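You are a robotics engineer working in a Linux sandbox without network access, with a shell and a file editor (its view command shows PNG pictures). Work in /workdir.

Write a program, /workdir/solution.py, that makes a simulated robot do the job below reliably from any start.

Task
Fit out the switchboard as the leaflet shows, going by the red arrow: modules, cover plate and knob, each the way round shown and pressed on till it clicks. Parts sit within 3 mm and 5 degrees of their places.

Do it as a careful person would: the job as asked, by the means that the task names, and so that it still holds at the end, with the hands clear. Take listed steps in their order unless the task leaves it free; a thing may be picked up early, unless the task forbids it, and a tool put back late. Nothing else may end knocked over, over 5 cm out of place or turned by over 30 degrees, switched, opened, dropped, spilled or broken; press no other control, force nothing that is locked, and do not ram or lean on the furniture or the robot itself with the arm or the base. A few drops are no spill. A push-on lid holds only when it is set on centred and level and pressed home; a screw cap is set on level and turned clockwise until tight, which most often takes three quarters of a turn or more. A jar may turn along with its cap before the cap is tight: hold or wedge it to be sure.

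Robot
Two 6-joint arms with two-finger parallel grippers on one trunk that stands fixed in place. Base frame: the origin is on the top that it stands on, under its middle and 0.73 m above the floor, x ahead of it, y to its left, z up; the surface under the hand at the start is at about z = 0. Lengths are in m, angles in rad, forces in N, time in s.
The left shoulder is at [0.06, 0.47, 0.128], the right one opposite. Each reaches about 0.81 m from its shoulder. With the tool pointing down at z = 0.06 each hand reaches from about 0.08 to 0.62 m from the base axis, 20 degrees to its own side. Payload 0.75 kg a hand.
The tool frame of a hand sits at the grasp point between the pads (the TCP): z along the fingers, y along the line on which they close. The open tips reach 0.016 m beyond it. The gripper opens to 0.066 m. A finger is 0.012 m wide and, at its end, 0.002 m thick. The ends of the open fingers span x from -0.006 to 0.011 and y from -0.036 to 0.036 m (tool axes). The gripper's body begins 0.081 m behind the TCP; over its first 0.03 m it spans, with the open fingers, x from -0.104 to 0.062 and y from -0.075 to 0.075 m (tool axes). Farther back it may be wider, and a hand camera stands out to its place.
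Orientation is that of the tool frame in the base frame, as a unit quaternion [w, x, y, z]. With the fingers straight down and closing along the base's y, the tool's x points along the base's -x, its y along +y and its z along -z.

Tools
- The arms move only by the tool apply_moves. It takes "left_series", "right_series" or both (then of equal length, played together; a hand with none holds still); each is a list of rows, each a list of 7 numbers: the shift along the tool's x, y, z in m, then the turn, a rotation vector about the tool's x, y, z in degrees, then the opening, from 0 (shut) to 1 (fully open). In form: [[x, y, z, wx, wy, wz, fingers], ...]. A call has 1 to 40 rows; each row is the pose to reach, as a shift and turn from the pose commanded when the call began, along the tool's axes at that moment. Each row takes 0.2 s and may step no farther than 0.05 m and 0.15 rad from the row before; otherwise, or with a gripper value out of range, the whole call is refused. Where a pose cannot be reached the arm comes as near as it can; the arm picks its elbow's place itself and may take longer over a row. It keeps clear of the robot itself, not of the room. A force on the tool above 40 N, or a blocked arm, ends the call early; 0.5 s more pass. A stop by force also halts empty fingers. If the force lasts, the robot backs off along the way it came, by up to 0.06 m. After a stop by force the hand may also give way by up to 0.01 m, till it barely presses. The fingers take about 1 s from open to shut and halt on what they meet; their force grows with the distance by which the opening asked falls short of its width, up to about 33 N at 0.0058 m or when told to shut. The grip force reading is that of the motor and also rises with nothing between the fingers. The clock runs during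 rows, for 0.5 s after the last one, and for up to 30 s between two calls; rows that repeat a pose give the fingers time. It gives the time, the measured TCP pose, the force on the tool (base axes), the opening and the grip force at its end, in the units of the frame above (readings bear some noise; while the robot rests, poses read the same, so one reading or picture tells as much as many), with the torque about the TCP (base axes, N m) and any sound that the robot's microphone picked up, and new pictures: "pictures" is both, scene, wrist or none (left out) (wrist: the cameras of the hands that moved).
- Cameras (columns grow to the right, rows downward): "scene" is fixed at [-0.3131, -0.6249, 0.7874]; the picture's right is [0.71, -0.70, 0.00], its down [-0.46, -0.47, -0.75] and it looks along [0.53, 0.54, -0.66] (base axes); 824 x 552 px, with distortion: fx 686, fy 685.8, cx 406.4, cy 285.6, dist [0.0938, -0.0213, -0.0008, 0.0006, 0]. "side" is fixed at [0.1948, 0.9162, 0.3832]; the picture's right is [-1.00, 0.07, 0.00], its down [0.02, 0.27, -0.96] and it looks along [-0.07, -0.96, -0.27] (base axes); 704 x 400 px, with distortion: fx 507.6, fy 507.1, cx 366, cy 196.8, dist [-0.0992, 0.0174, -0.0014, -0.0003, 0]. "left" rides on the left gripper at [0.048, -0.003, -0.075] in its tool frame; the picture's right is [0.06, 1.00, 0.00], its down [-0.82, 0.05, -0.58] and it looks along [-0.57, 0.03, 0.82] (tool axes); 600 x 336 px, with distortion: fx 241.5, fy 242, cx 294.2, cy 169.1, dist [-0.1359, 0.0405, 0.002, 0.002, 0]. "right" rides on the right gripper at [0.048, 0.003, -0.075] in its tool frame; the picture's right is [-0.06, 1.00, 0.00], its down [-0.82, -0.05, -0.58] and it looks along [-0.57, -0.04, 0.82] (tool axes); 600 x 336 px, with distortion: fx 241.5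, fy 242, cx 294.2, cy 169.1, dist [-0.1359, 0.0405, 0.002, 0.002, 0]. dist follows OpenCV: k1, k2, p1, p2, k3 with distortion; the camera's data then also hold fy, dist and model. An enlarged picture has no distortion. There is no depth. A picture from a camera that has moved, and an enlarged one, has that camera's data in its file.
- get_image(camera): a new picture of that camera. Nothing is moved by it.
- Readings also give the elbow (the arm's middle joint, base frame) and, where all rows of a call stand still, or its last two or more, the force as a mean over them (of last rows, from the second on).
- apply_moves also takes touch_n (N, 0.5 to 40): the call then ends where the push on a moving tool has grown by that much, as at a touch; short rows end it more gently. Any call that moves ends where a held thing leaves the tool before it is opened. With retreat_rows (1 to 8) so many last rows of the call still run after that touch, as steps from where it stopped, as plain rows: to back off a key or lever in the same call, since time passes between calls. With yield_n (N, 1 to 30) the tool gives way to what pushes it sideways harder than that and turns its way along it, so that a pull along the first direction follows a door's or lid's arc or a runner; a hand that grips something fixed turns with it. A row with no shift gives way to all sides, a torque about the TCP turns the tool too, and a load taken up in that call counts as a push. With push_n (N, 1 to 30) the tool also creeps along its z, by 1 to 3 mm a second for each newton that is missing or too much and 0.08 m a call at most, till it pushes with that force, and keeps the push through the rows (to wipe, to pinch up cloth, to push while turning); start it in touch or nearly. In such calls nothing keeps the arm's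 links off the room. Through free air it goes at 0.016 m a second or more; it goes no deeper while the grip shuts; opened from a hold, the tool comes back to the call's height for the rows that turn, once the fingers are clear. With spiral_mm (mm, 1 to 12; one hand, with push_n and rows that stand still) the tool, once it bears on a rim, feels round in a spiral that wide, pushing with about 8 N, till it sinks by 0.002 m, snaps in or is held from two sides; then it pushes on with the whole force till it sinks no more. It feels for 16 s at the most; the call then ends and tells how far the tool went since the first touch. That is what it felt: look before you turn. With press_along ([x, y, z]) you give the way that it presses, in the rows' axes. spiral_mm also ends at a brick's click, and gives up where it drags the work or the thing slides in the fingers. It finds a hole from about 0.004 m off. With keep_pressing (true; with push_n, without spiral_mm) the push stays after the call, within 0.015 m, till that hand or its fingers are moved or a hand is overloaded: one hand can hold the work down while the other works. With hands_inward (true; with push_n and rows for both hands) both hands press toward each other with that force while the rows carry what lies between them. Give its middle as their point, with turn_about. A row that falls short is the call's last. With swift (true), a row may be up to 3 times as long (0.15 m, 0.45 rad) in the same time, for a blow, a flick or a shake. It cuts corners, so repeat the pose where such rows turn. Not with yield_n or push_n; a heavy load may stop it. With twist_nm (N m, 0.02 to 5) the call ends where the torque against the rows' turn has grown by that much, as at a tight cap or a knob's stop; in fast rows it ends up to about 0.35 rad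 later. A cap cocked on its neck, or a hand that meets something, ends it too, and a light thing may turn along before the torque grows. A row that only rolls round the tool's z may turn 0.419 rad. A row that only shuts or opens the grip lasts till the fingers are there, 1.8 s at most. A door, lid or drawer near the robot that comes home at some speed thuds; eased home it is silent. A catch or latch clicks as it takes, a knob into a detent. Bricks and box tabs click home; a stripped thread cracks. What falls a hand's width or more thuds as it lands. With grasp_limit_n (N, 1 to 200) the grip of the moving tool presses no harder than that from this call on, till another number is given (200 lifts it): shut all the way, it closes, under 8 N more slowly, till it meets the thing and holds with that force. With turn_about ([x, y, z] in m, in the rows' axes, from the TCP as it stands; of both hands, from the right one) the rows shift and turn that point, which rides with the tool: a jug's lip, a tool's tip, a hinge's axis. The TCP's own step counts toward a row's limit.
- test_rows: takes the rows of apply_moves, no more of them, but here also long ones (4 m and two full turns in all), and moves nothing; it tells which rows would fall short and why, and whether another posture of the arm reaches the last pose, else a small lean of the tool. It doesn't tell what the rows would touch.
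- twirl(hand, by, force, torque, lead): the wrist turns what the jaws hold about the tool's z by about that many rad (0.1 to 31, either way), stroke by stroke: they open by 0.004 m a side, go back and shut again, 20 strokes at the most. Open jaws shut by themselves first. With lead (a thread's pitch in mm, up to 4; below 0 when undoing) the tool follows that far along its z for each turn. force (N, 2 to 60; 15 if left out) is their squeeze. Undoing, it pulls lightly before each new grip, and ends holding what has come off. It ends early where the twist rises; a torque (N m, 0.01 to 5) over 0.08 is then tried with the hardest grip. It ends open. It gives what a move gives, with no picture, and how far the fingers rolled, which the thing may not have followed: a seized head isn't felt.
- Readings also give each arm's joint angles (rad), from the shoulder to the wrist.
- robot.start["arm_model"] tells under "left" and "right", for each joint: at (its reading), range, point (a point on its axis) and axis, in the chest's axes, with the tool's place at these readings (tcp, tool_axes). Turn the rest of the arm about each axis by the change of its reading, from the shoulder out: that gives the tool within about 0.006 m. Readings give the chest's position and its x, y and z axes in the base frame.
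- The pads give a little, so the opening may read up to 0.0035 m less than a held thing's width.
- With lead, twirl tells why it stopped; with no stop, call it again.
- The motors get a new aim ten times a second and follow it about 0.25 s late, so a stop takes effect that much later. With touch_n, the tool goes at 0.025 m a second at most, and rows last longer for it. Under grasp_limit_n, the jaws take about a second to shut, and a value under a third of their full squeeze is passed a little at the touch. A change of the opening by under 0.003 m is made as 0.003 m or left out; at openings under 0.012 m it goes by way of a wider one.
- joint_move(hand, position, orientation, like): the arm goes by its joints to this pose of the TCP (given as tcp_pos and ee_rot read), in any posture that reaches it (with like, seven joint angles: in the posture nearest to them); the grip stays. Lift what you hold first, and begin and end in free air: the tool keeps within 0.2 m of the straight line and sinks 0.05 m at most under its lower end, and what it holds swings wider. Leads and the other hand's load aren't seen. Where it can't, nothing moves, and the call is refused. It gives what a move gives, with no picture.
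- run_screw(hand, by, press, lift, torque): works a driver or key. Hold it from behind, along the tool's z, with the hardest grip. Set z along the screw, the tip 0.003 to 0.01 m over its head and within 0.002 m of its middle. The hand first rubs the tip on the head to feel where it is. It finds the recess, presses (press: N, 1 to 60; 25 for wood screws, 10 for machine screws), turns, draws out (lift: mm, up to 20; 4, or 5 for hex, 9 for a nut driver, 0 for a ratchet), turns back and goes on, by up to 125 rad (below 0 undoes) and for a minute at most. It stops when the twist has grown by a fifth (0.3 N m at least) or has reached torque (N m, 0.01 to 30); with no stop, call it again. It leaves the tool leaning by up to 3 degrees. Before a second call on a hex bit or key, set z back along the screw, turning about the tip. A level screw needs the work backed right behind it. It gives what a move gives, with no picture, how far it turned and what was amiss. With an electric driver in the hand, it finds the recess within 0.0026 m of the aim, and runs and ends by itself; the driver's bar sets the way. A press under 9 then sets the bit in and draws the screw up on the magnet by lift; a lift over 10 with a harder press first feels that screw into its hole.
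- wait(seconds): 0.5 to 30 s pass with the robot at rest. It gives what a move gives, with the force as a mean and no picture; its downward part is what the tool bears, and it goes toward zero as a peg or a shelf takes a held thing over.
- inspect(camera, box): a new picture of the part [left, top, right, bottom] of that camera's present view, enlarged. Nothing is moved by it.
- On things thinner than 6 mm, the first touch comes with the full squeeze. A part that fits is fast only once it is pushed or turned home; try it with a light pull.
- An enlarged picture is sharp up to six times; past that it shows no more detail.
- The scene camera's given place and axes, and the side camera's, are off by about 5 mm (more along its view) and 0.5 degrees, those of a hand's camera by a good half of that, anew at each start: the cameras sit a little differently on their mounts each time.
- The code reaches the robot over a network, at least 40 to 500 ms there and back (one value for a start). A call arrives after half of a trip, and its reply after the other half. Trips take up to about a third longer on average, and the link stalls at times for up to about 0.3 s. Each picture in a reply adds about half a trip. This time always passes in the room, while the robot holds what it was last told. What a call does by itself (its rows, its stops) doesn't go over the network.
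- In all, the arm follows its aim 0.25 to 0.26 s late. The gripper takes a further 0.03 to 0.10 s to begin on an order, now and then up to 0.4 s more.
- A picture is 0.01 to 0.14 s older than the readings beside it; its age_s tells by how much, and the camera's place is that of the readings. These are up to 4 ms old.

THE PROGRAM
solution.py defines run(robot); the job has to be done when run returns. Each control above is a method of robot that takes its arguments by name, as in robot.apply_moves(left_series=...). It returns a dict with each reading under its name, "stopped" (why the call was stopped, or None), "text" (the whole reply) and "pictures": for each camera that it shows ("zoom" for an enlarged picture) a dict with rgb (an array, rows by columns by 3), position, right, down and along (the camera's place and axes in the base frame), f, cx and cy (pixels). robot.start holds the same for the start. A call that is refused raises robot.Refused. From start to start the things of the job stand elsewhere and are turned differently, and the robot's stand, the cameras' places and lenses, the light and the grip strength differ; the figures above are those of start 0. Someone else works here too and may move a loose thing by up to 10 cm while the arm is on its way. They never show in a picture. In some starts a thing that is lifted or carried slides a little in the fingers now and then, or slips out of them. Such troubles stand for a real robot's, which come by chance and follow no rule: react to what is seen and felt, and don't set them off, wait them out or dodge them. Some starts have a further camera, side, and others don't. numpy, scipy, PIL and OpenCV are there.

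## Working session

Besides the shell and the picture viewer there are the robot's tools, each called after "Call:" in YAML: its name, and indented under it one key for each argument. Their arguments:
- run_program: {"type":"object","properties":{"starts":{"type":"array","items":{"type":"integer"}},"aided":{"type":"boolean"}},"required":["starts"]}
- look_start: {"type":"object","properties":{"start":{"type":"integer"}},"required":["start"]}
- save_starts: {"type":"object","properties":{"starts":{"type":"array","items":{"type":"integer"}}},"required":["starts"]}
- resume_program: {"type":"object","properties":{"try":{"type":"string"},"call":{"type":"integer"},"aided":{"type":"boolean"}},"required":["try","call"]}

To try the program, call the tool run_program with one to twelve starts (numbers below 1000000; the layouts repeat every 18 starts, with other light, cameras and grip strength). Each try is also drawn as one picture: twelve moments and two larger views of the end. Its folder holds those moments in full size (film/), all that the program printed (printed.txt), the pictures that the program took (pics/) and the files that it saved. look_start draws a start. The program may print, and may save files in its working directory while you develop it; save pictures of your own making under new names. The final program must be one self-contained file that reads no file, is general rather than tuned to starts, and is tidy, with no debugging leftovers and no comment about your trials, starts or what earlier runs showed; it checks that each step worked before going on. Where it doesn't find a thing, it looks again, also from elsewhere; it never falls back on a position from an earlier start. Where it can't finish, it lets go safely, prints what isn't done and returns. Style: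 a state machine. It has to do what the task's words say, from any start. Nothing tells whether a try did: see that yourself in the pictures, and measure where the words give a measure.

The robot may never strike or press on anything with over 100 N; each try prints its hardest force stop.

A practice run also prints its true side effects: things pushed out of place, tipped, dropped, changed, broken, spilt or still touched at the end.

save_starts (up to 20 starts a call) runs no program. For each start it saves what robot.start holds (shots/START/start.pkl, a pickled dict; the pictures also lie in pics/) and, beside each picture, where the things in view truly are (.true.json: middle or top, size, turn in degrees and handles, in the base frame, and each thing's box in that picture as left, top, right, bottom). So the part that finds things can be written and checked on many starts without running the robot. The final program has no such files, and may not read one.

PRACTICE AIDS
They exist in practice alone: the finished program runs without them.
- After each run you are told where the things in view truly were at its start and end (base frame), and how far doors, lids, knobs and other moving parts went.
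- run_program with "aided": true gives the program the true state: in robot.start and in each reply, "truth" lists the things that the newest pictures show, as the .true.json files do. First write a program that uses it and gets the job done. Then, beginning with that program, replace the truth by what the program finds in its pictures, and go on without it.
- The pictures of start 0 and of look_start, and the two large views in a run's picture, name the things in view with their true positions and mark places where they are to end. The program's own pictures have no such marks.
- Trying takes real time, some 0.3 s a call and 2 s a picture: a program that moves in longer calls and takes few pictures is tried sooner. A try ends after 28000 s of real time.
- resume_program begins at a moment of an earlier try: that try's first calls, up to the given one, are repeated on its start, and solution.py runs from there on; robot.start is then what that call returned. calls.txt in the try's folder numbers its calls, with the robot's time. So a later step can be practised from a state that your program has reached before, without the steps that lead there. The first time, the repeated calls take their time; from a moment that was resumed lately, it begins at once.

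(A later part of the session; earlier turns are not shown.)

```bash
cd /workdir; ls; ls src dev; wc -l src/* ; cat dev/build.py dev/trace.py dev/dbg.py
```

```text
dev
pics
runs
shots
solution.py
src
start0
dev:
R_hand.pkl
R_scene.pkl
base0.py
basefits.pkl
build.py
calib.py
dbg.py
kin0.py
mont.py
resume.py
t1.py
t10.py
t11.py
t12.py
t13.py
t14.py
t15.py
t2.py
t3.py
t4.py
t5.py
t6.py
t7.py
t8.py
t9.py
trace.py
util.py
x1.py
x2.py
x3.py

src:
a_geometry.py
b_shapes.py
c_vision.py
d_parts.py
e_arm.py
f_search.py
g_plan.py
h_job.py
   82 src/a_geometry.py
  104 src/b_shapes.py
  222 src/c_vision.py
  131 src/d_parts.py
  228 src/e_arm.py
  105 src/f_search.py
  155 src/g_plan.py
  450 src/h_job.py
 1477 total
import sys,glob,os
files=sorted(glob.glob('/workdir/src/[%s]_*.py'%sys.argv[1]))+['/workdir/dev/'+f for f in sys.argv[2:]]
text=''.join(open(f).read() for f in files)
if 'trace.py' in sys.argv: text+='\nRESUME=%r\nSNAPSHOTS=True\n'%os.environ.get('RESUME')
open('/workdir/solution.py','w').write(text)
compile(text,'s','exec')

import time, traceback, functools
T0=time.time()
def mm(v): return np.round(np.asarray(v)/MM,1)
def wrapm(cls,name,after=None,before=None):
    f=getattr(cls,name)
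    @functools.wraps(f)
    def g(self,*a,**k):
        b=before(self,*a,**k) if before else None
        r=f(self,*a,**k)
        if after: after(self,r,b,*a,**k)
        return r
    setattr(cls,name,g)
CALLS=[0]; LAST={}
class Counting:
    def __init__(s,r): s.r=r; s.start=r.start; s.Refused=r.Refused
    def __getattr__(s,n):
        def f(**k):
            CALLS[0]+=1; out=getattr(s.r,n)(**k)
            if n=='apply_moves':
                e=[l for l in extra(out) if not l.startswith('stops so')]
                if e: log('   !',e)
            return out
        return f
LOGF=open('trace.txt','w')
def log(*a): print(*a,file=LOGF,flush=True)
_fa=find_again
def find_again(picture,shape,T,half,others=()):
    f=_fa(picture,shape,T,half,others); name=([k for k,v in SHAPES.items() if v is shape]+['assembly'])[0]
    draw(picture,[(shape,f.pose,[(o,inv(picture.pose)@P) for o,P in others])],name)
    log('   see',COUNT[0],name,'q%.2f v%.2f'%(f.quality,f.seen),fmt(gap(T,picture.pose@f.pose))); return f
_s=search
def search(picture,kind,place,half,*a,**k):
    r=_s(picture,kind,place,half,*a,**k)
    if r or half<0.05 or abs(half-0.11)<1e-6:
        draw(picture,[(SHAPES[kind],inv(picture.pose)@T) for q,T in r],'search_'+kind)
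        log('   search',COUNT[0],kind,[('%.2f'%q,*mm(T[:3,3]).tolist(),round(heading(T[:3,0])/DEG),round(np.arccos(min(1,T[2,2]))/DEG)) for q,T in r])
    return r
def rel(job):
    st=job.step; seat=job.move.goal; P=inv(seat)@job.arm.pose@job.move.held@shift(z=job.part.shape.low[2])
    return '%s %s F%s'%(mm(P[:3,3]-(0,0,st.entry+job.part.shape.low[2])),(rotvec(P[:3,:3])/DEG).round(1),job.arm.force.round(0))
JOB=[]
def after_desc(a,r,b,T,learn=0):
    j=JOB[0]
    log('   descend',learn,rel(j) if j.holds() else fmt(gap(T,a.pose)))
wrapm(Arm,'descend',after_desc)
wrapm(Arm,'sink',lambda a,r,b,T: log('   sink',rel(JOB[0])))
wrapm(Arm,'push',lambda a,r,b,T,F: log('   push',F,mm(gap(T,a.pose)[:3]),a.force.round(0)))
wrapm(Arm,'grip',lambda a,r,b,w: log('   grip',mm(w),mm(a.width)))
wrapm(Arm,'settle',lambda a,r,b,T,*x: log('   settle',fmt(gap(T,a.pose))))
wrapm(Arm,'clears_robot',lambda a,r,b,*x: r or log('   blocked by robot'))
wrapm(Job,'off_seat',lambda j,r,b: log('   off',None if r is None else fmt(r)))
wrapm(Job,'plan',lambda j,r,b,*x: log('   plan %.1fs'%(time.time()-b),r and ('seat' if r.seats else 'bench %s up %.2f'%(mm(r.goal[:3,3]),r.goal[2,2]),'w',mm(r.width),'tool z',(j.part.pose@inv(r.held))[:3,2],'x',(j.part.pose@inv(r.held))[:3,0])),lambda *a: time.time())
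def run(robot):
    job = Job(Counting(robot)); JOB.append(job)
    state = job.get_ready
    if RESUME:
        saved=pickle.load(open(RESUME,'rb')); name=saved.pop('state'); vars(job).update(saved); job.robot=Counting(robot)
        for a in job.arms: a.robot=job.robot
        state=getattr(job,name)
    while state:
        log('%s %s call %d t %.0f'%(state.__name__,job.steps[0].kind if job.steps else '',CALLS[0],time.time()-T0))
        if SNAPSHOTS and state.__name__ in ('choose','insert','press','recover','survey'):
            import copy; d=dict(vars(job)); d.pop('robot'); d['state']=state.__name__; d['trouble']=str(d['trouble'])
            keep=[a.robot for a in job.arms]
            for a in job.arms: a.robot=None
            pickle.dump(d,open('job%04d.pkl'%CALLS[0],'wb'))
            for a,r in zip(job.arms,keep): a.robot=r
        try:
            state = state()
        except (Trouble, robot.Refused) as trouble:
            log('TROUBLE',trouble,[ '%s:%d'%(f.name,f.lineno) for f in traceback.extract_tb(trouble.__traceback__)][1:])
            job.trouble, state = trouble, job.recover
    print('calls',CALLS[0],'real %.0f s'%(time.time()-T0),'left',len(job.steps))

import pickle
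from PIL import Image
np.set_printoptions(suppress=True,linewidth=200,precision=2)
COUNT=[0]
def draw(pic,items,name='d',scale=1):
    im=np.clip(255*(pic.rgb/255.)**0.7,0,255).astype(np.uint8)
    for it in items:
        shape,T=it[:2]; e=Edges(pic,shape,T,it[2] if len(it)>2 else ())
        if len(e)==0: continue
        uv,n=e.image(T)
        for u,s in zip(uv,e.sign):
            cv2.circle(im,tuple((u*16).astype(int)),14,{1:(255,255,0),-1:(255,0,255),0:(0,255,255)}[int(s)],-1,cv2.LINE_AA,4)
    COUNT[0]+=1
    Image.fromarray(im).save('d%03d_%s.png'%(COUNT[0],name))
def fmt(tw): return 'mm %s deg %s'%((tw[:3]/MM).round(2),(tw[3:]/DEG).round(2))
def extra(r): return [l for l in r['text'].split('\n') if not l.startswith(('left_','right_','chest','time','left joints','right joints','truth'))]
```

```bash
cd /workdir; cat src/a_geometry.py src/b_shapes.py src/c_vision.py
```

```text
import itertools
from collections import Counter
from dataclasses import dataclass

import cv2
import numpy as np
from scipy.ndimage import gaussian_filter1d
from scipy.spatial.transform import Rotation

MM = 1e-3
DEG = np.pi / 180
EX, EY, EZ = np.eye(3)


# ---------------------------------------------------------------- geometry

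def rot(vector):
    return cv2.Rodrigues(np.asarray(vector, float))[0]


def rotvec(matrix):
    return Rotation.from_matrix(matrix).as_rotvec()


def pose(turn=None, place=(0, 0, 0)):
    T = np.eye(4)
    if turn is not None:
        T[:3, :3] = turn
    T[:3, 3] = place
    return T


def shift(x=0.0, y=0.0, z=0.0):
    return pose(place=(x, y, z))


def spin(axis, angle):
    return pose(rot(np.asarray(axis) * angle))


def inv(T):
    return pose(T[:3, :3].T, -T[:3, :3].T @ T[:3, 3])


def move(T, points):
    return np.asarray(points) @ T[:3, :3].T + T[:3, 3]


def moved(T, by):
    """T shifted by a vector in the frame that it is given in."""
    return pose(T[:3, :3], T[:3, 3] + by)


def nudge(T, twist):
    """T shifted and turned about its own origin, along the outer frame's axes."""
    return pose(rot(twist[3:]) @ T[:3, :3], T[:3, 3] + twist[:3])


def gap(start, end):
    """The twist for which nudge(start, twist) is end."""
    return np.r_[end[:3, 3] - start[:3, 3], rotvec(end[:3, :3] @ start[:3, :3].T)]


def norm(vector):
    return float(np.linalg.norm(vector))


def unit(vectors):
    vectors = np.asarray(vectors, float)
    return vectors / np.maximum(np.linalg.norm(vectors, axis=-1, keepdims=True), 1e-12)


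def dots(a, b):
    return np.einsum("...i,...i->...", a, b)


def wrap(angle):
    return (angle + np.pi) % (2 * np.pi) - np.pi


def heading(vector):
    return float(np.arctan2(vector[1], vector[0]))


# ------------------------------------------------------------------ shapes

class Shape:
    """What a thing looks like: points on its edges, and boxes that hide what is behind them.

    Sizes are given in mm. The axes are those of the leaflet: x to the right, y along the arrow, z up.
    An edge's sign says whether the picture gets darker (-1) or lighter (+1) outward; 0 is any change.
    """

    def __init__(self, spacing):
        self.spacing = spacing
        self.boxes = []
        self.rows = []
        self.tags = []

    def add(self, point, along, out, face, sign, weight, tag, other=(0, 0, 0), radius=0.0):
        self.rows.append([*np.multiply(point, MM), *along, *out, *face, *other, radius * MM, sign, weight])
        self.tags.append(tag)

    def line(self, start, end, out, face, sign, weight=1.0, tag="", other=(0, 0, 0), radius=0.0, inset=0.8):
        start, end = np.array(start, float), np.array(end, float)
        length = norm(end - start)
        along = (end - start) / length
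        inset = min(inset + radius, length / 3)
        for at in np.linspace(inset, length - inset, max(2, int(length / self.spacing) + 1)):
            self.add(start + along * at, along, out, face, sign, weight, tag, other, radius)

    def polygon(self, corners, sign, weight=1.0, tag=""):
        """A flat mark that faces up; its corners run anticlockwise."""
        corners = np.array(corners, float)
        face = unit(np.cross(corners[1] - corners[0], corners[2] - corners[1]))
        for start, end in zip(corners, np.roll(corners, -1, 0)):
            self.line(start, end, unit(np.cross(end - start, face)), face, sign, weight, tag)

    def rectangle(self, x, y, width, length, z, sign, weight=1.0, tag=""):
        self.polygon([(x + i * width / 2, y + j * length / 2, z) for i, j in ((-1, -1), (1, -1), (1, 1), (-1, 1))],
                     sign, weight, tag)

    def circle(self, x, y, radius, z, sign, weight=1.0, tag=""):
        count = max(8, int(2 * np.pi * radius / self.spacing))
        for angle in np.arange(count) * 2 * np.pi / count:
            out = np.array([np.cos(angle), np.sin(angle), 0])
            self.add(np.array([x, y, z]) + radius * out, np.cross(EZ, out), out, EZ, sign, weight, tag)

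    def solid(self, low, high):
        self.boxes.append(np.array([low, high], float) * MM)

    def block(self, width, length, bottom, top, radius, sign, weight=1.0, tag="", skip_top=False):
        """A box with rounded edges, each of which counts where it is part of the outline."""
        low, high = np.array([-width / 2, -length / 2, bottom]), np.array([width / 2, length / 2, top])
        self.solid(low + 0.3 * radius, high - 0.3 * radius)
        axes = np.eye(3)
        for axis in range(3):
            a, b = [k for k in range(3) if k != axis]
            for i, j in itertools.product((-1, 1), repeat=2):
                if skip_top and b == 2 and j == 1:
                    continue
                start = low.copy()
                start[a], start[b] = (high if i > 0 else low)[a], (high if j > 0 else low)[b]
                end = start.copy()
                end[axis] = high[axis]
                self.line(start, end, i * axes[a], j * axes[b], sign, weight, tag, i * axes[a], radius)

    def join(self, other, place):
        """Takes in another shape, with its origin at a place (in m)."""
        self.rows += [[*(row[:3] + place), *row[3:]] for row in other.rows]
        self.tags = list(self.tags) + list(other.tags)
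        self.boxes += [box + place for box in other.boxes]
        return self.close()

    def close(self):
        table = np.array(self.rows)
        self.point, self.along, self.out, self.face, self.other = (table[:, k:k + 3] for k in range(0, 15, 3))
        self.radius, self.sign, self.weight = table[:, 15:].T
        self.tags = np.array(self.tags)
        self.low, self.high = self.point.min(axis=0), self.point.max(axis=0)
        self.middle, self.reach = (self.low + self.high) / 2, norm(self.high - self.low) / 2
        return self

    def outline(self, eye):
        """Which edge points face an eye (given in the shape's frame), where they lie and which way is out."""
        ray = unit(eye - self.point)
        front, side = dots(self.face, ray), dots(self.other, ray)
        cornered = self.other.any(axis=1)
        seen = np.where(cornered, front * side < 0, front > 0.15)
        across = unit(np.cross(self.along, ray))
        across *= np.sign(dots(across, np.where(cornered[:, None], self.face + self.other, self.out)))[:, None]
        point = self.point + self.radius[:, None] * (across - self.face - self.other)
        return seen, point, across


def hidden(eye, points, boxes, margin=0.0):
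    """Which points have one of the boxes between them and the eye."""
    blocked = np.zeros(len(points), bool)
    ray = points - eye
    ray = np.where(np.abs(ray) < 1e-9, 1e-9, ray)
    reach = 1 - (0.7 * MM + 2 * margin) / np.linalg.norm(ray, axis=1)
    for low, high in boxes:
        a, b = (low - margin - eye) / ray, (high + margin - eye) / ray
        enter, leave = np.minimum(a, b).max(axis=1), np.maximum(a, b).min(axis=1)
        blocked |= (enter < leave) & (enter < reach) & (leave > 0)
    return blocked


# ------------------------------------------------------------------ vision

DARK = 25.0
PIXEL_NOISE = 1.5


def lookup(image, uv):
    """The image's values at any array of pixel positions."""
    flat = np.asarray(uv, np.float32).reshape(-1, 2)
    count = len(flat)
    flat = np.vstack([flat, np.zeros((-count % 1024, 2), np.float32)]).reshape(-1, 1024, 2)
    values = cv2.remap(image, flat, None, cv2.INTER_LINEAR, borderMode=cv2.BORDER_REPLICATE)
    return values.reshape(-1, *image.shape[2:])[:count].reshape(*uv.shape[:-1], *image.shape[2:])


class Picture:
    """A picture with its lens. It works in the camera's frame."""

    def __init__(self, data):
        self.rgb = np.asarray(data["rgb"])
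        self.size = np.array(self.rgb.shape[1::-1])
        self.focal = np.array([data["f"], data.get("fy", data["f"])], float)
        self.centre = np.array([data["cx"], data["cy"]], float)
        self.distortion = np.array(data.get("dist", np.zeros(5)), float)
        axes = np.column_stack([data["right"], data["down"], data["along"]])
        self.read_pose = pose(Rotation.from_matrix(axes).as_matrix(), data["position"])
        self.smooth = cv2.GaussianBlur(self.rgb.astype(np.float32), (0, 0), 0.8)
        self.blind = np.zeros(self.rgb.shape[:2], np.float32)
        self.pose = self.read_pose

    def project(self, points):
        points = np.asarray(points, float)
        flat = points[..., :2] / np.maximum(points[..., 2:], 1e-3)
        if self.distortion.any():
            k1, k2, p1, p2, k3 = self.distortion
            x, y = flat[..., 0], flat[..., 1]
            r2 = np.minimum(x * x + y * y, 3.5)
            radial = 1 + r2 * (k1 + r2 * (k2 + r2 * k3))
            flat = np.stack([x * radial + 2 * p1 * x * y + p2 * (r2 + 2 * x * x),
                             y * radial + 2 * p2 * x * y + p1 * (r2 + 2 * y * y)], axis=-1)
        return flat * self.focal + self.centre

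    def rays(self, uv):
        flat = (np.asarray(uv, float).reshape(-1, 1, 2) - self.centre) / self.focal
        flat = cv2.undistortPointsIter(flat, np.eye(3), self.distortion, None, None, (cv2.TERM_CRITERIA_COUNT, 20, 0))
        return np.c_[flat.reshape(-1, 2), np.ones(len(flat))]

    def shows(self, uv, border=3):
        inside = ((uv >= border) & (uv < self.size - 1 - border)).all(axis=-1)
        return inside & (lookup(self.blind, uv) < 0.5)

    def colours(self, points):
        return lookup(self.smooth, self.project(points))


class Edges:
    """The edge points of a shape that a picture shows when the shape has the pose T in its camera's frame."""

    def __init__(self, picture, shape, T, others=(), limit=None):
        eye = inv(T)[:3, 3]
        seen, point, across = shape.outline(eye)
        index = np.flatnonzero(seen)
        index = index[~hidden(eye, point[index], shape.boxes)]
        facing = len(index)
        points = move(T, point[index])
        clear = (points[:, 2] > 0.02) & picture.shows(picture.project(points)) if len(index) else np.zeros(0, bool)
        for other, place in others:
            back = inv(place)
            clear &= ~hidden(back[:3, 3], move(back, points), other.boxes, 1.2 * MM)
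        index = index[clear]
        self.share = len(index) / max(facing, 1)
        if limit and len(index) > limit:
            index = index[np.linspace(0, len(index) - 1, limit).astype(int)]
        self.index, self.local, self.across = index, point[index], across[index]
        self.along, self.sign, self.weight = shape.along[index], shape.sign[index], shape.weight[index]
        self.picture = picture

    def __len__(self):
        return len(self.index)

    def image(self, T):
        """Their pixels and outward normals."""
        uv, ahead, outside = (self.picture.project(move(T, self.local + step))
                              for step in (0, self.along * 1e-4, self.across * 1e-4))
        normal = unit(ahead - uv)[:, ::-1] * [1, -1]
        return uv, normal * np.sign(dots(normal, outside - uv))[:, None]

    def measure(self, T, reach):
        """How far along its normal the picture's edge lies from each point, and how strong it is."""
        uv, normal = self.image(T)
        steps = np.arange(-np.ceil(reach) - 4, np.ceil(reach) + 4.01, 0.5)
        line = uv[:, None] + steps[:, None] * normal[:, None]
        aside = normal[:, None, ::-1] * [1, -1]
        profile = sum(lookup(self.picture.smooth, line + k * aside) for k in (-1.5, 0, 1.5)) / 3
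        change = gaussian_filter1d(profile, 1.4, axis=1, order=1) * 7
        change /= gaussian_filter1d(profile, 8, axis=1).mean(axis=2, keepdims=True) + DARK
        response = np.where(self.sign[:, None] == 0, np.sqrt((change ** 2).mean(axis=2)),
                            change.mean(axis=2) * self.sign[:, None])
        peak = np.zeros(response.shape, bool)
        peak[:, 1:-1] = (response[:, 1:-1] >= response[:, :-2]) & (response[:, 1:-1] > response[:, 2:])
        peak &= (np.abs(steps) <= reach) & (response > 0)
        merit = np.where(peak, np.sqrt(np.abs(response)) * np.exp(-0.5 * (steps / (0.7 * reach)) ** 2), 0)
        rows, best = np.arange(len(uv)), np.clip(merit.argmax(axis=1), 1, len(steps) - 2)
        before, at, after = (response[rows, best + k] for k in (-1, 0, 1))
        offset = steps[best] + 0.5 * np.clip(0.5 * (after - before) / np.maximum(2 * at - before - after, 1e-6), -1, 1)
        found = merit.max(axis=1) > 0
        return uv, normal, np.where(found, offset, 0), np.where(found, at, 0)

    def jacobian(self, T, uv, normal):
        arms = self.local @ T[:3, :3].T
        points = arms + T[:3, 3]
        linear = np.stack([dots(self.picture.project(points + 1e-5 * axis) - uv, normal) / 1e-5
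                           for axis in np.eye(3)], axis=1)
        return np.c_[linear, np.cross(arms, linear)]


def stiffness(shifts, turns, axes=None):
    """How firmly a pose is held: the inverse variances for these spreads (mm, degrees) along the axes."""
    spread = np.r_[np.multiply(shifts, MM) * np.ones(3), np.multiply(turns, DEG) * np.ones(3)]
    frame = np.kron(np.eye(2), np.eye(3) if axes is None else axes)
    return frame @ np.diag(spread ** -2.0) @ frame.T


class Fit:
    """A shape's pose in a picture's camera frame, refined until its edges lie on those of the picture.

    quality is the share of its edge points that found an edge, and seen the share of them in view.
    """

    def __init__(self, picture, shape, T, hold, reaches, others=(), limit=400):
        self.pose, self.quality, self.seen = T, 0.0, 0.0
        self.tags, self.hits, self.weights = np.array([]), np.array([]), np.array([])
        for reach in reaches:
            edges = Edges(picture, shape, self.pose, others, limit)
            if len(edges) < 8:
                return
            width = max(2.0, reach * MM * picture.focal[0] / np.median(move(self.pose, edges.local)[:, 2]))
            uv, normal, offsets, strengths = edges.measure(self.pose, width)
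            rows = edges.jacobian(self.pose, uv, normal)
            trust = np.clip((strengths - 0.03) / 0.15, 0, 1)
            left = offsets
            for scale in (0.6, 0.4, 0.3, 0.25, 0.25):
                weighed = rows.T * (edges.weight * trust / (1 + (left / (scale * width)) ** 2) ** 2) / PIXEL_NOISE ** 2
                step = np.linalg.solve(weighed @ rows + hold, weighed @ offsets + hold @ gap(self.pose, T))
                left = offsets - rows @ step
            self.pose = nudge(self.pose, step)
        self.tags, self.weights = shape.tags[edges.index], edges.weight
        self.hits = trust * np.exp(-(left / (0.6 * width)) ** 2)
        self.quality = float(np.average(self.hits, weights=self.weights))
        self.seen = edges.share

    def share(self, tag):
        """The quality of the edges with this tag; None if hardly any of them are in view."""
        chosen = self.tags == tag
        return float(self.hits[chosen].mean()) if chosen.sum() >= 6 else None


class Plan:
    """A picture redrawn on a plane, with how strong an edge of each direction is at each place."""

    WAYS = 16

    def __init__(self, picture, plane, half, step):
        self.plane, self.step, self.middle = inv(picture.pose) @ plane, step, int(half / step)
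        size = 2 * self.middle + 1
        axis = (np.arange(2 * size) - size + 0.5) * step / 2
        points = move(self.plane, np.stack([*np.meshgrid(axis, axis), np.zeros((2 * size, 2 * size))], axis=-1))
        uv = picture.project(points)
        visible = picture.shows(uv) & (points[..., 2] > 0.02)
        self.visible = cv2.erode(visible.astype(np.uint8), np.ones((5, 5), np.uint8))[::2, ::2] > 0
        level = cv2.GaussianBlur(np.log(lookup(picture.smooth, uv) + DARK), (0, 0), 1.0)
        level = cv2.resize(level, (size, size), interpolation=cv2.INTER_AREA)
        right, down = (cv2.Sobel(level, cv2.CV_32F, *way, scale=0.25) for way in ((1, 0), (0, 1)))
        signed, unsigned = [], []
        for angle in np.arange(self.WAYS) * 2 * np.pi / self.WAYS:
            cos, sin = float(np.cos(angle)), float(np.sin(angle))
            change, askew = right * cos + down * sin, np.sqrt(((down * cos - right * sin) ** 2).mean(axis=-1))
            signed.append(self.spread(change.mean(axis=-1) - askew))
            unsigned.append(self.spread(np.sqrt((change ** 2).mean(axis=-1)) - askew))
        self.maps = {1: signed, 0: unsigned, -1: signed[self.WAYS // 2:] + signed[:self.WAYS // 2]}

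    def spread(self, response):
        response = np.tanh(np.maximum(response, 0) / 0.15)
        response = 0.5 * response + 0.5 * cv2.dilate(response, np.ones((3, 3), np.uint8))
        return np.where(self.visible, response, np.float32(0.25))

    def project(self, points):
        back = inv(self.plane)
        eye, rays = back[:3, 3], points @ back[:3, :3].T
        return (eye - rays * eye[2] / rays[..., 2:])[..., :2] / self.step + self.middle

    def shows(self, uv):
        return np.ones(len(uv), bool)

    def sweep(self, shape, poses, half, count, taken=()):
        """Slides the shape over the plane in each of the poses (camera's frame). Returns the best finds."""
        span = int(half / self.step)
        size, room = 2 * span + 1, self.middle - span
        best, chosen = np.zeros((size, size), np.float32), np.zeros((size, size), int)
        for number, T in enumerate(poses):
            edges = Edges(self, shape, T, limit=90)
            if len(edges) < 8:
                continue
            uv, normal = edges.image(T)
            corners = np.clip(np.round(uv).astype(int) - span, 0, 2 * room)
            ways = np.round(np.arctan2(normal[:, 1], normal[:, 0]) * self.WAYS / (2 * np.pi)).astype(int) % self.WAYS
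            score = np.zeros_like(best)
            for (u, v), way, sign, weight in zip(corners, ways, edges.sign, edges.weight / edges.weight.sum()):
                score = cv2.scaleAdd(self.maps[sign][way][v:v + size, u:u + size], weight, score)
            chosen[score > best] = number
            best = np.maximum(best, score)
        for point in taken:
            u, v = self.project(point) - room
            cv2.circle(best, (int(u), int(v)), int(15 * MM / self.step), 0, -1)
        finds = []
        while len(finds) < count and best.max() > 0.3:
            v, u = np.unravel_index(best.argmax(), best.shape)
            finds.append(moved(poses[chosen[v, u]], self.plane[:3, :2] @ [u - span, v - span] * self.step))
            cv2.circle(best, (int(u), int(v)), 5, 0, -1)
        return finds
```

```bash
cd /workdir; cat src/d_parts.py src/e_arm.py
```

```text
# ------------------------------------------------------------------- parts

PITCH, ROW, HEAD, BODY, LENGTH = 22.6, 37.0, 12.0, 18.0, 45.0
ROWS = ((ROW, (("switch", 1), ("switch", 1), ("switch", 1), ("switch", 1), ("regulator", 2))),
        (-ROW, (("indicator", 1), ("socket", 2), ("charger", 2), ("blank", 1))))
DECK_HEIGHT = 55.5
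SHAFT = 11.0


def slots():
    """Kind, middle and width in pitches of each slot, in the leaflet's order."""
    for y, row in ROWS:
        x = -3 * PITCH
        for kind, width in row:
            yield kind, x + width * PITCH / 2, y, width
            x += width * PITCH


def base_shape():
    """The origin is the middle of the deck."""
    shape = Shape(4.0)
    shape.rectangle(0, 0, 160.3, 140.3, 0, +1, 1.0, "rim")
    shape.block(166.1, 146.1, -33.7, 0, 0.8, -1, 0.7, "box")
    shape.block(249.6, 209.4, -DECK_HEIGHT, -33.7, 2.3, 0, 0.5, "board")
    for _, x, y, width in slots():
        shape.rectangle(x, y, width * PITCH - 3.25, 37.4, 0, +1, 1.0, "slot")
    arrow = ((-4.8, -25), (4.8, -25), (4.8, 0), (13.3, 0), (0, 25.2), (-13.3, 0), (-4.8, 0))
    shape.polygon([(x - 108, y, -33.6) for x, y in arrow], 0, 1.0, "arrow")
    for x in (-60, 60):
        shape.circle(x, 0, 3.4, 0.5, -1, 0.3, "screw")
    return shape.close()


def module_shape(kind):
    """The origin is the middle of the head's top face."""
    shape = Shape(2.0)
    width = PITCH * (2 if kind in ("regulator", "socket", "charger") else 1)
    shape.block(width - 0.62, LENGTH, -HEAD, 0, 1.0, 0 if kind in ("charger", "blank") else -1, 1.0, "head")
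    shape.block(width - 4.65, 35.85, -HEAD - BODY, -HEAD, 0.3, +1, 0.7, "body", skip_top=True)
    if kind == "switch":
        def on_rocker(x, y, lift=0.0):
            return x, y, 2.35 - 0.069 * y + lift
        corners = ((-1, -1), (1, -1), (1, 1), (-1, 1))
        shape.solid((-9.3, -19.7, 0), (9.3, 0, 2.3))
        shape.solid((-9.3, 0, 0), (9.3, 19.7, 1.0))
        shape.polygon([on_rocker(9.35 * i, 19.8 * j) for i, j in corners], -1, 0.2, "rocker")
        shape.polygon([on_rocker(5.92 * i, 14.08 + 2.95 * j, 0.2) for i, j in corners], +1, 1.5, "mark")
    elif kind == "indicator":
        shape.block(14.8, 27.8, 0, 3.1, 1.4, 0, 1.0, "mark")
    elif kind == "socket":
        for x, y, radius in ((0, 12.55, 4.62), (-8.9, -9, 3.78), (8.9, -9, 3.78)):
            shape.circle(x, y, radius, 0.35, +1, 1.5, "mark")
    elif kind == "charger":
        for y in (-9, 9):
            shape.rectangle(0, y, 17.2, 8.2, 0.6, -1, 1.5, "mark")
    elif kind == "regulator":
        for i, j in itertools.product((-1, 1), repeat=2):
            shape.circle(16.05 * i, 9.4 * j, 1.38, 0.1, +1, 0.7, "dot")
        shape.polygon([(0, 15, 0.1), (3.4, 21.35, 0.1), (-3.4, 21.35, 0.1)], +1, 2.0, "mark")
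        shape.solid((-3, -3, 0), (3, 3, SHAFT))
    return shape.close()


def plate_shape():
    """The origin is the middle of the top face."""
    shape = Shape(4.0)
    shape.block(184, 164, -10, 0, 0.6, 0, 1.0, "outer")
    shape.boxes.clear()
    half_x, half_y = 68.5, 23.6
    for y, (z, face) in itertools.product((ROW, -ROW), ((0, EZ), (-10, -EZ))):
        corners = [np.array([i * half_x, y + j * half_y, z]) for i, j in ((-1, -1), (1, -1), (1, 1), (-1, 1))]
        for start, end in zip(corners, np.roll(corners, -1, 0)):
            out = unit(np.cross(EZ, end - start))
            shape.line(start, end, out, face, 0, 1.0, "window", out, 0.6)
    for low, high in ((-82, -ROW - half_y), (half_y - ROW, ROW - half_y), (ROW + half_y, 82)):
        shape.solid((-91.7, low + 0.3, -9.7), (91.7, high - 0.3, -0.3))
    for low, high in ((-92, -half_x), (half_x, 92)):
        shape.solid((low + 0.3, -81.7, -9.7), (high - 0.3, 81.7, -0.3))
    return shape.close()


def knob_shape():
    """The origin is the middle of the top face."""
    shape = Shape(1.5)
    for angle in np.arange(56) * 2 * np.pi / 56:
        out = np.array([np.cos(angle), np.sin(angle), 0])
        for z, face in ((0, EZ), (-16, -EZ)):
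            shape.add(13.4 * out + z * EZ, np.cross(EZ, out), out, face, +1, 1.0, "rim", out, 0.8)
    shape.rectangle(0, 7.3, 2.85, 11, 0.2, -1, 2.0, "mark")
    for x, y in ((12.3, 5), (9.4, 9.4), (5, 12.3)):
        shape.solid((-x, -y, -15.7), (x, y, -0.3))
    return shape.close()


def leaflet_shape():
    """The origin is the middle of its foot."""
    shape = Shape(8.0)
    shape.polygon([(-210, 0, 0), (210, 0, 0), (210, 303, 0), (-210, 303, 0)], 0)
    return shape.close()


def finger_shape(width):
    """The origin is midway between the fingers' ends, the axes are the tool's."""
    shape = Shape(1.5)
    half = width / 2 / MM
    for k in (-1, 1):
        near, far = (4.93, k * (half - 0.07), 0), (-4.93, k * (half - 0.07), 0)
        shape.line(near, far, EZ, (1, 0, -1), +1)
        shape.line(far, (-17.64, k * (half + 3.48), -35), (-1, -k, 0), (1, 0, -1), +1)
        shape.line((4.93, k * (half + 1.89), 0), (9.34, k * (half + 11.51), -22), (1, k, 1), (1, 0, -1), +1)
    return shape.close()


def hide_fingers(picture, hand, width):
    """Marks the fingers as blind in a picture; hand is their pose in its camera's frame."""
    half = width / 2 / MM
    outlines = ([(-5, 0, 0), (5, 0, 0), (5, 2, 0), (15, 24, -50), (-30, 60, -70), (-30, 7, -70)],
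                [(26, 5, -60), (26, 60, -60), (-30, 120, -70), (-30, 7, -70)])
    for k, outline in itertools.product((-1, 1), outlines):
        corners = (np.array(outline, float) + half * EY) * [MM, k * MM, MM]
        points = np.concatenate([np.linspace(a, b, 8) for a, b in zip(corners, np.roll(corners, -1, 0))])
        cv2.fillPoly(picture.blind, [np.round(picture.project(move(hand, points))).astype(np.int32)], 1.0)
    size = 2 * int(2 + picture.focal[0] * 0.006) + 1
    picture.blind = cv2.dilate(picture.blind, np.ones((size, size), np.uint8))


MODULES = ("switch", "regulator", "indicator", "socket", "charger", "blank")
SHAPES = {kind: module_shape(kind) for kind in MODULES}
SHAPES.update(base=base_shape(), plate=plate_shape(), knob=knob_shape(), leaflet=leaflet_shape())


# --------------------------------------------------------------------- arm

JOINTS = [0, 1, 3, 4, 5, 6]
TIP = shift(3 * MM, 0, 16.5 * MM)
DOWN = np.diag([-1.0, 1.0, -1.0])
FULL_WIDTH = 66 * MM
JOINT_STIFFNESS = np.array([54.0, 330, 285, 12.5, 46, 12.5])
RUN_UP = np.array([0.02, 0, 0, 0.04, 0, 0.03])


class Trouble(Exception):
    """A step did not go as planned."""


class Arm:
    """One arm with its camera. Poses are those of the point between the fingertips, in the tool's axes.

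    The joints rest beside their order by a sag and by their friction, and the hand lies beside its
    reading by an error. Both are learnt on the way.
    """

    def __init__(self, robot, side):
        self.robot, self.side = robot, side
        model = robot.start["arm_model"][side]
        chest = pose(np.transpose(robot.start["chest axes"]), robot.start["chest position"])
        self.zero = np.array(model["at"])[JOINTS]
        self.limits = np.array(model["range"])[JOINTS]
        self.pivots = move(chest, model["point"])[JOINTS]
        self.axes = unit(np.array(model["axis"])[JOINTS]) @ chest[:3, :3].T
        self.zero_pose = chest @ pose(Rotation.from_matrix(np.transpose(model["tool_axes"])).as_matrix(),
                                      model["tcp"]) @ TIP
        self.error, self.sag = np.zeros(6), np.zeros(6)
        self.clicks = 0
        self.take(robot.start)
        self.order = self.joints
        self.opening = self.width
        self.lens = Picture(robot.start["pictures"][side])
        self.mount = self.read_mount = inv(self.lens.read_pose) @ self.read_pose

    def forward(self, joints):
        """The hand's pose at these joint angles, and its Jacobian."""
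        T, axes, pivots = np.eye(4), [], []
        for axis, pivot, angle in zip(self.axes, self.pivots, joints - self.zero):
            axes.append(T[:3, :3] @ axis)
            pivots.append(move(T, pivot))
            turn = rot(axis * angle)
            T = T @ pose(turn, pivot - turn @ pivot)
        T = T @ self.zero_pose
        return T, np.r_[np.cross(axes, T[:3, 3] - pivots).T, np.transpose(axes)]

    def solve(self, T, joints):
        for _ in range(40):
            here, jacobian = self.forward(joints)
            miss = gap(here, T)
            if np.abs(miss).max() < 1e-6:
                return joints
            step = np.linalg.solve(jacobian.T @ jacobian + 1e-7 * np.eye(6), jacobian.T @ miss)
            joints = joints + step * min(1, 0.5 / np.abs(step).max())
        return None

    def posture(self, T):
        """The joint angles that bring the hand to a pose, elbow up, or None if it is out of reach."""
        T = nudge(T, -self.error)
        wrist = move(T, (0, 0, -0.2)) - self.pivots[0]
        swing = wrap(heading(wrist) - heading(self.zero_pose[:3, 3] - self.pivots[0]))
        joints = self.zero + np.eye(6)[0] * swing * self.axes[0, 2]
        here, jacobian = self.forward(joints)
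        joints[5] += rotvec(T[:3, :3] @ here[:3, :3].T) @ jacobian[3:, 5]
        joints = self.solve(T, joints)
        if joints is None:
            return None
        joints = wrap(joints)
        inside = (joints > self.limits[:, 0] + 0.06) & (joints < self.limits[:, 1] - 0.06)
        return joints if inside.all() and joints[4] > 0.25 and abs(joints[3]) < 1.7 else None

    def take(self, reply):
        """Keeps the readings of a reply."""
        def reading(name):
            return reply[f"{self.side}_{name}"]
        turn = Rotation.from_quat(np.roll(reading("ee_rot"), -1)).as_matrix()
        self.read_pose = pose(turn, reading("tcp_pos")) @ TIP
        self.joints = self.solve(self.read_pose, np.array(reading("joint angles"))[JOINTS])
        self.width = reading("width")
        self.force = np.array(reply.get(f"{self.side}_mean force") or reading("ft_force"))
        self.clicks += any(line.startswith("heard") and ("snap" in line or "click" in line)
                           for line in reply["text"].splitlines())
        self.reply = reply

    @property
    def pose(self):
        return nudge(self.read_pose, self.error)

    def friction(self, joints):
        """How far each joint trails its order on the move."""
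        reach = norm((self.forward(joints)[0][:3, 3] - self.pivots[0])[:2])
        return np.array([2.7, 2 + 19 * reach, 6, 4, 3, 3]) * 1e-3

    def reach(self, T):
        joints = self.posture(T)
        if joints is None:
            raise Trouble("a pose is out of reach")
        return joints

    def path(self, start, end, shares):
        """Poses with the fingertips on a straight line, while the hand turns as the joints allow."""
        first, last = self.forward(start)[0][:3, 3], self.forward(end)[0][:3, 3]
        return [pose(self.forward(start + share * (end - start))[0][:3, :3], first + share * (last - first))
                for share in shares]

    def rows(self, path):
        origin, rows = TIP @ inv(self.forward(self.order)[0]), []
        for T in path:
            step = origin @ T @ inv(TIP)
            rows.append([*step[:3, 3].tolist(), *np.degrees(rotvec(step[:3, :3])).tolist(),
                         float(np.clip(self.opening / FULL_WIDTH, 0, 1))])
        return {f"{self.side}_series": rows}

    def drive(self, order, speed=0.2, rest=1):
        """Brings the order to these joint angles."""
        start = self.order
        sketch = self.path(start, order, np.linspace(0, 1, 9))
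        travel, turning = (8 * max(norm(gap(a, b)[part]) for a, b in zip(sketch, sketch[1:]))
                           for part in (slice(3), slice(3, 6)))
        count = int(1.25 * max(travel / (0.2 * speed), turning / 0.135, (travel + 0.02 * turning) / 0.045)) + 1
        shares = np.arange(1, count + 1) / count
        shares = np.r_[shares - 0.25 * np.sin(2 * np.pi * shares) / (2 * np.pi), np.ones(rest)]
        for at in range(0, len(shares), 30):
            part = shares[at:at + 30]
            path = self.path(start, order, part)
            self.take(self.robot.apply_moves(**self.rows(path)))
            if self.reply["stopped"]:
                self.order = self.joints
                raise Trouble(self.reply["stopped"])
            self.order = self.solve(path[-1], start + part[-1] * (order - start))

    def go(self, T, speed=0.2, rest=1, learn=True):
        """A move through free air; without learn it may end in a touch."""
        joints, before = self.reach(T), self.joints
        friction = self.friction(joints)
        self.drive(joints + self.sag + friction * np.tanh((joints - before) / 0.002), speed, rest)
        if learn:
            travel, lag = self.joints - before, self.order - self.joints
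            self.sag = np.where(np.abs(travel) > 0.003, 0.3 * self.sag + 0.7 * (lag - friction * np.sign(travel)),
                                np.clip(self.sag, lag - 1.3 * friction, lag + 1.3 * friction))

    def settle(self, T, tolerance, speed=0.05):
        """Goes to a pose, and corrects a few times until the fingertips are that near to it."""
        for _ in range(4):
            self.go(T, speed)
            if norm(gap(self.pose, T)[:3]) < tolerance:
                break

    def lead(self, T):
        """The joints at a pose, and by how much their friction holds them back as the hand comes down to it."""
        joints = self.reach(T)
        way = np.where(RUN_UP == 0, np.sign(joints - self.reach(moved(T, 0.02 * EZ))), np.sign(RUN_UP))
        return joints, self.friction(joints) * way

    def descend(self, T, learn=0.0):
        """Comes straight down to a pose. Each joint takes the same run-up each time, so the move repeats."""
        joints, drag = self.lead(T)
        self.drive(self.reach(moved(T, 24 * MM * EZ)) + self.sag - drag - RUN_UP, 0.1, 0)
        self.drive(self.reach(moved(T, 12 * MM * EZ)) + self.sag + drag, 0.03, 0)
        self.drive(joints + self.sag + drag, 0.03)
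        self.sag = self.sag + learn * (joints - self.joints)

    def sink(self, T):
        """Goes on down to a pose, after descend."""
        joints, drag = self.lead(T)
        self.drive(joints + self.sag + drag, 0.02)

    def push(self, T, force):
        """Leans straight down on a pose with about that force."""
        joints, drag = self.lead(T)
        torques = -force * self.forward(joints)[1][2]
        self.drive(joints + self.sag + drag * (RUN_UP == 0) + torques / JOINT_STIFFNESS, 0.02, 2)

    def lift(self, height, speed=0.1):
        self.go(moved(self.pose, height * EZ), speed)

    def grip(self, opening):
        self.opening = opening
        self.drive(self.order)

    def clears_robot(self, poses):
        """Whether the robot lets the hand go through these poses."""
        joints = [self.order] + [self.reach(T) for T in poses]
        path = [T for a, b in zip(joints, joints[1:]) for T in self.path(a, b, (0.25, 0.5, 0.75, 1))]
        return "fall short" not in self.robot.test_rows(**self.rows(path))["text"]

    def camera(self):
        return self.pose @ inv(self.mount)

    def look(self, points=None):
        """A picture from the hand, enlarged to just hold these points."""
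        if points is None:
            data = self.robot.get_image(camera=self.side)["pictures"][self.side]
        else:
            data = enlarge(self.robot, self.side, self.lens, move(inv(self.camera()), points))
        picture = Picture(data)
        self.read_pose = picture.read_pose @ self.read_mount
        picture.pose = self.camera()
        hide_fingers(picture, self.mount, self.width)
        return picture

    def find_mount(self):
        """Finds where the open fingers lie before the camera."""
        shape = finger_shape(self.width)
        picture = Picture(enlarge(self.robot, self.side, self.lens, move(self.mount, shape.point)))
        fit = Fit(picture, shape, self.mount, stiffness(3, 0.4), (5, 4, 3, 2, 1.5, 1, 0.6, 0.5))
        if fit.quality > 0.6:
            self.mount = fit.pose
        return fit.quality > 0.6


def enlarge(robot, camera, lens, points):
    """An enlarged picture that holds these points, given in the camera's frame."""
    uv = np.clip(lens.project(points), 0, lens.size)
    span = np.clip((np.ptp(uv, axis=0) / lens.size).max(), 1 / 7, 1) * lens.size
    corner = np.clip((uv.min(axis=0) + uv.max(axis=0) - span) / 2, 0, lens.size - span)
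    return robot.inspect(camera=camera, box=[int(v) for v in (*corner, *(corner + span))])["pictures"]["zoom"]


def around(T, half):
    """The corners of a box about a pose; its half sizes are in mm."""
    return move(T, np.array(list(itertools.product((-1, 1), repeat=3))) * half * MM)
```

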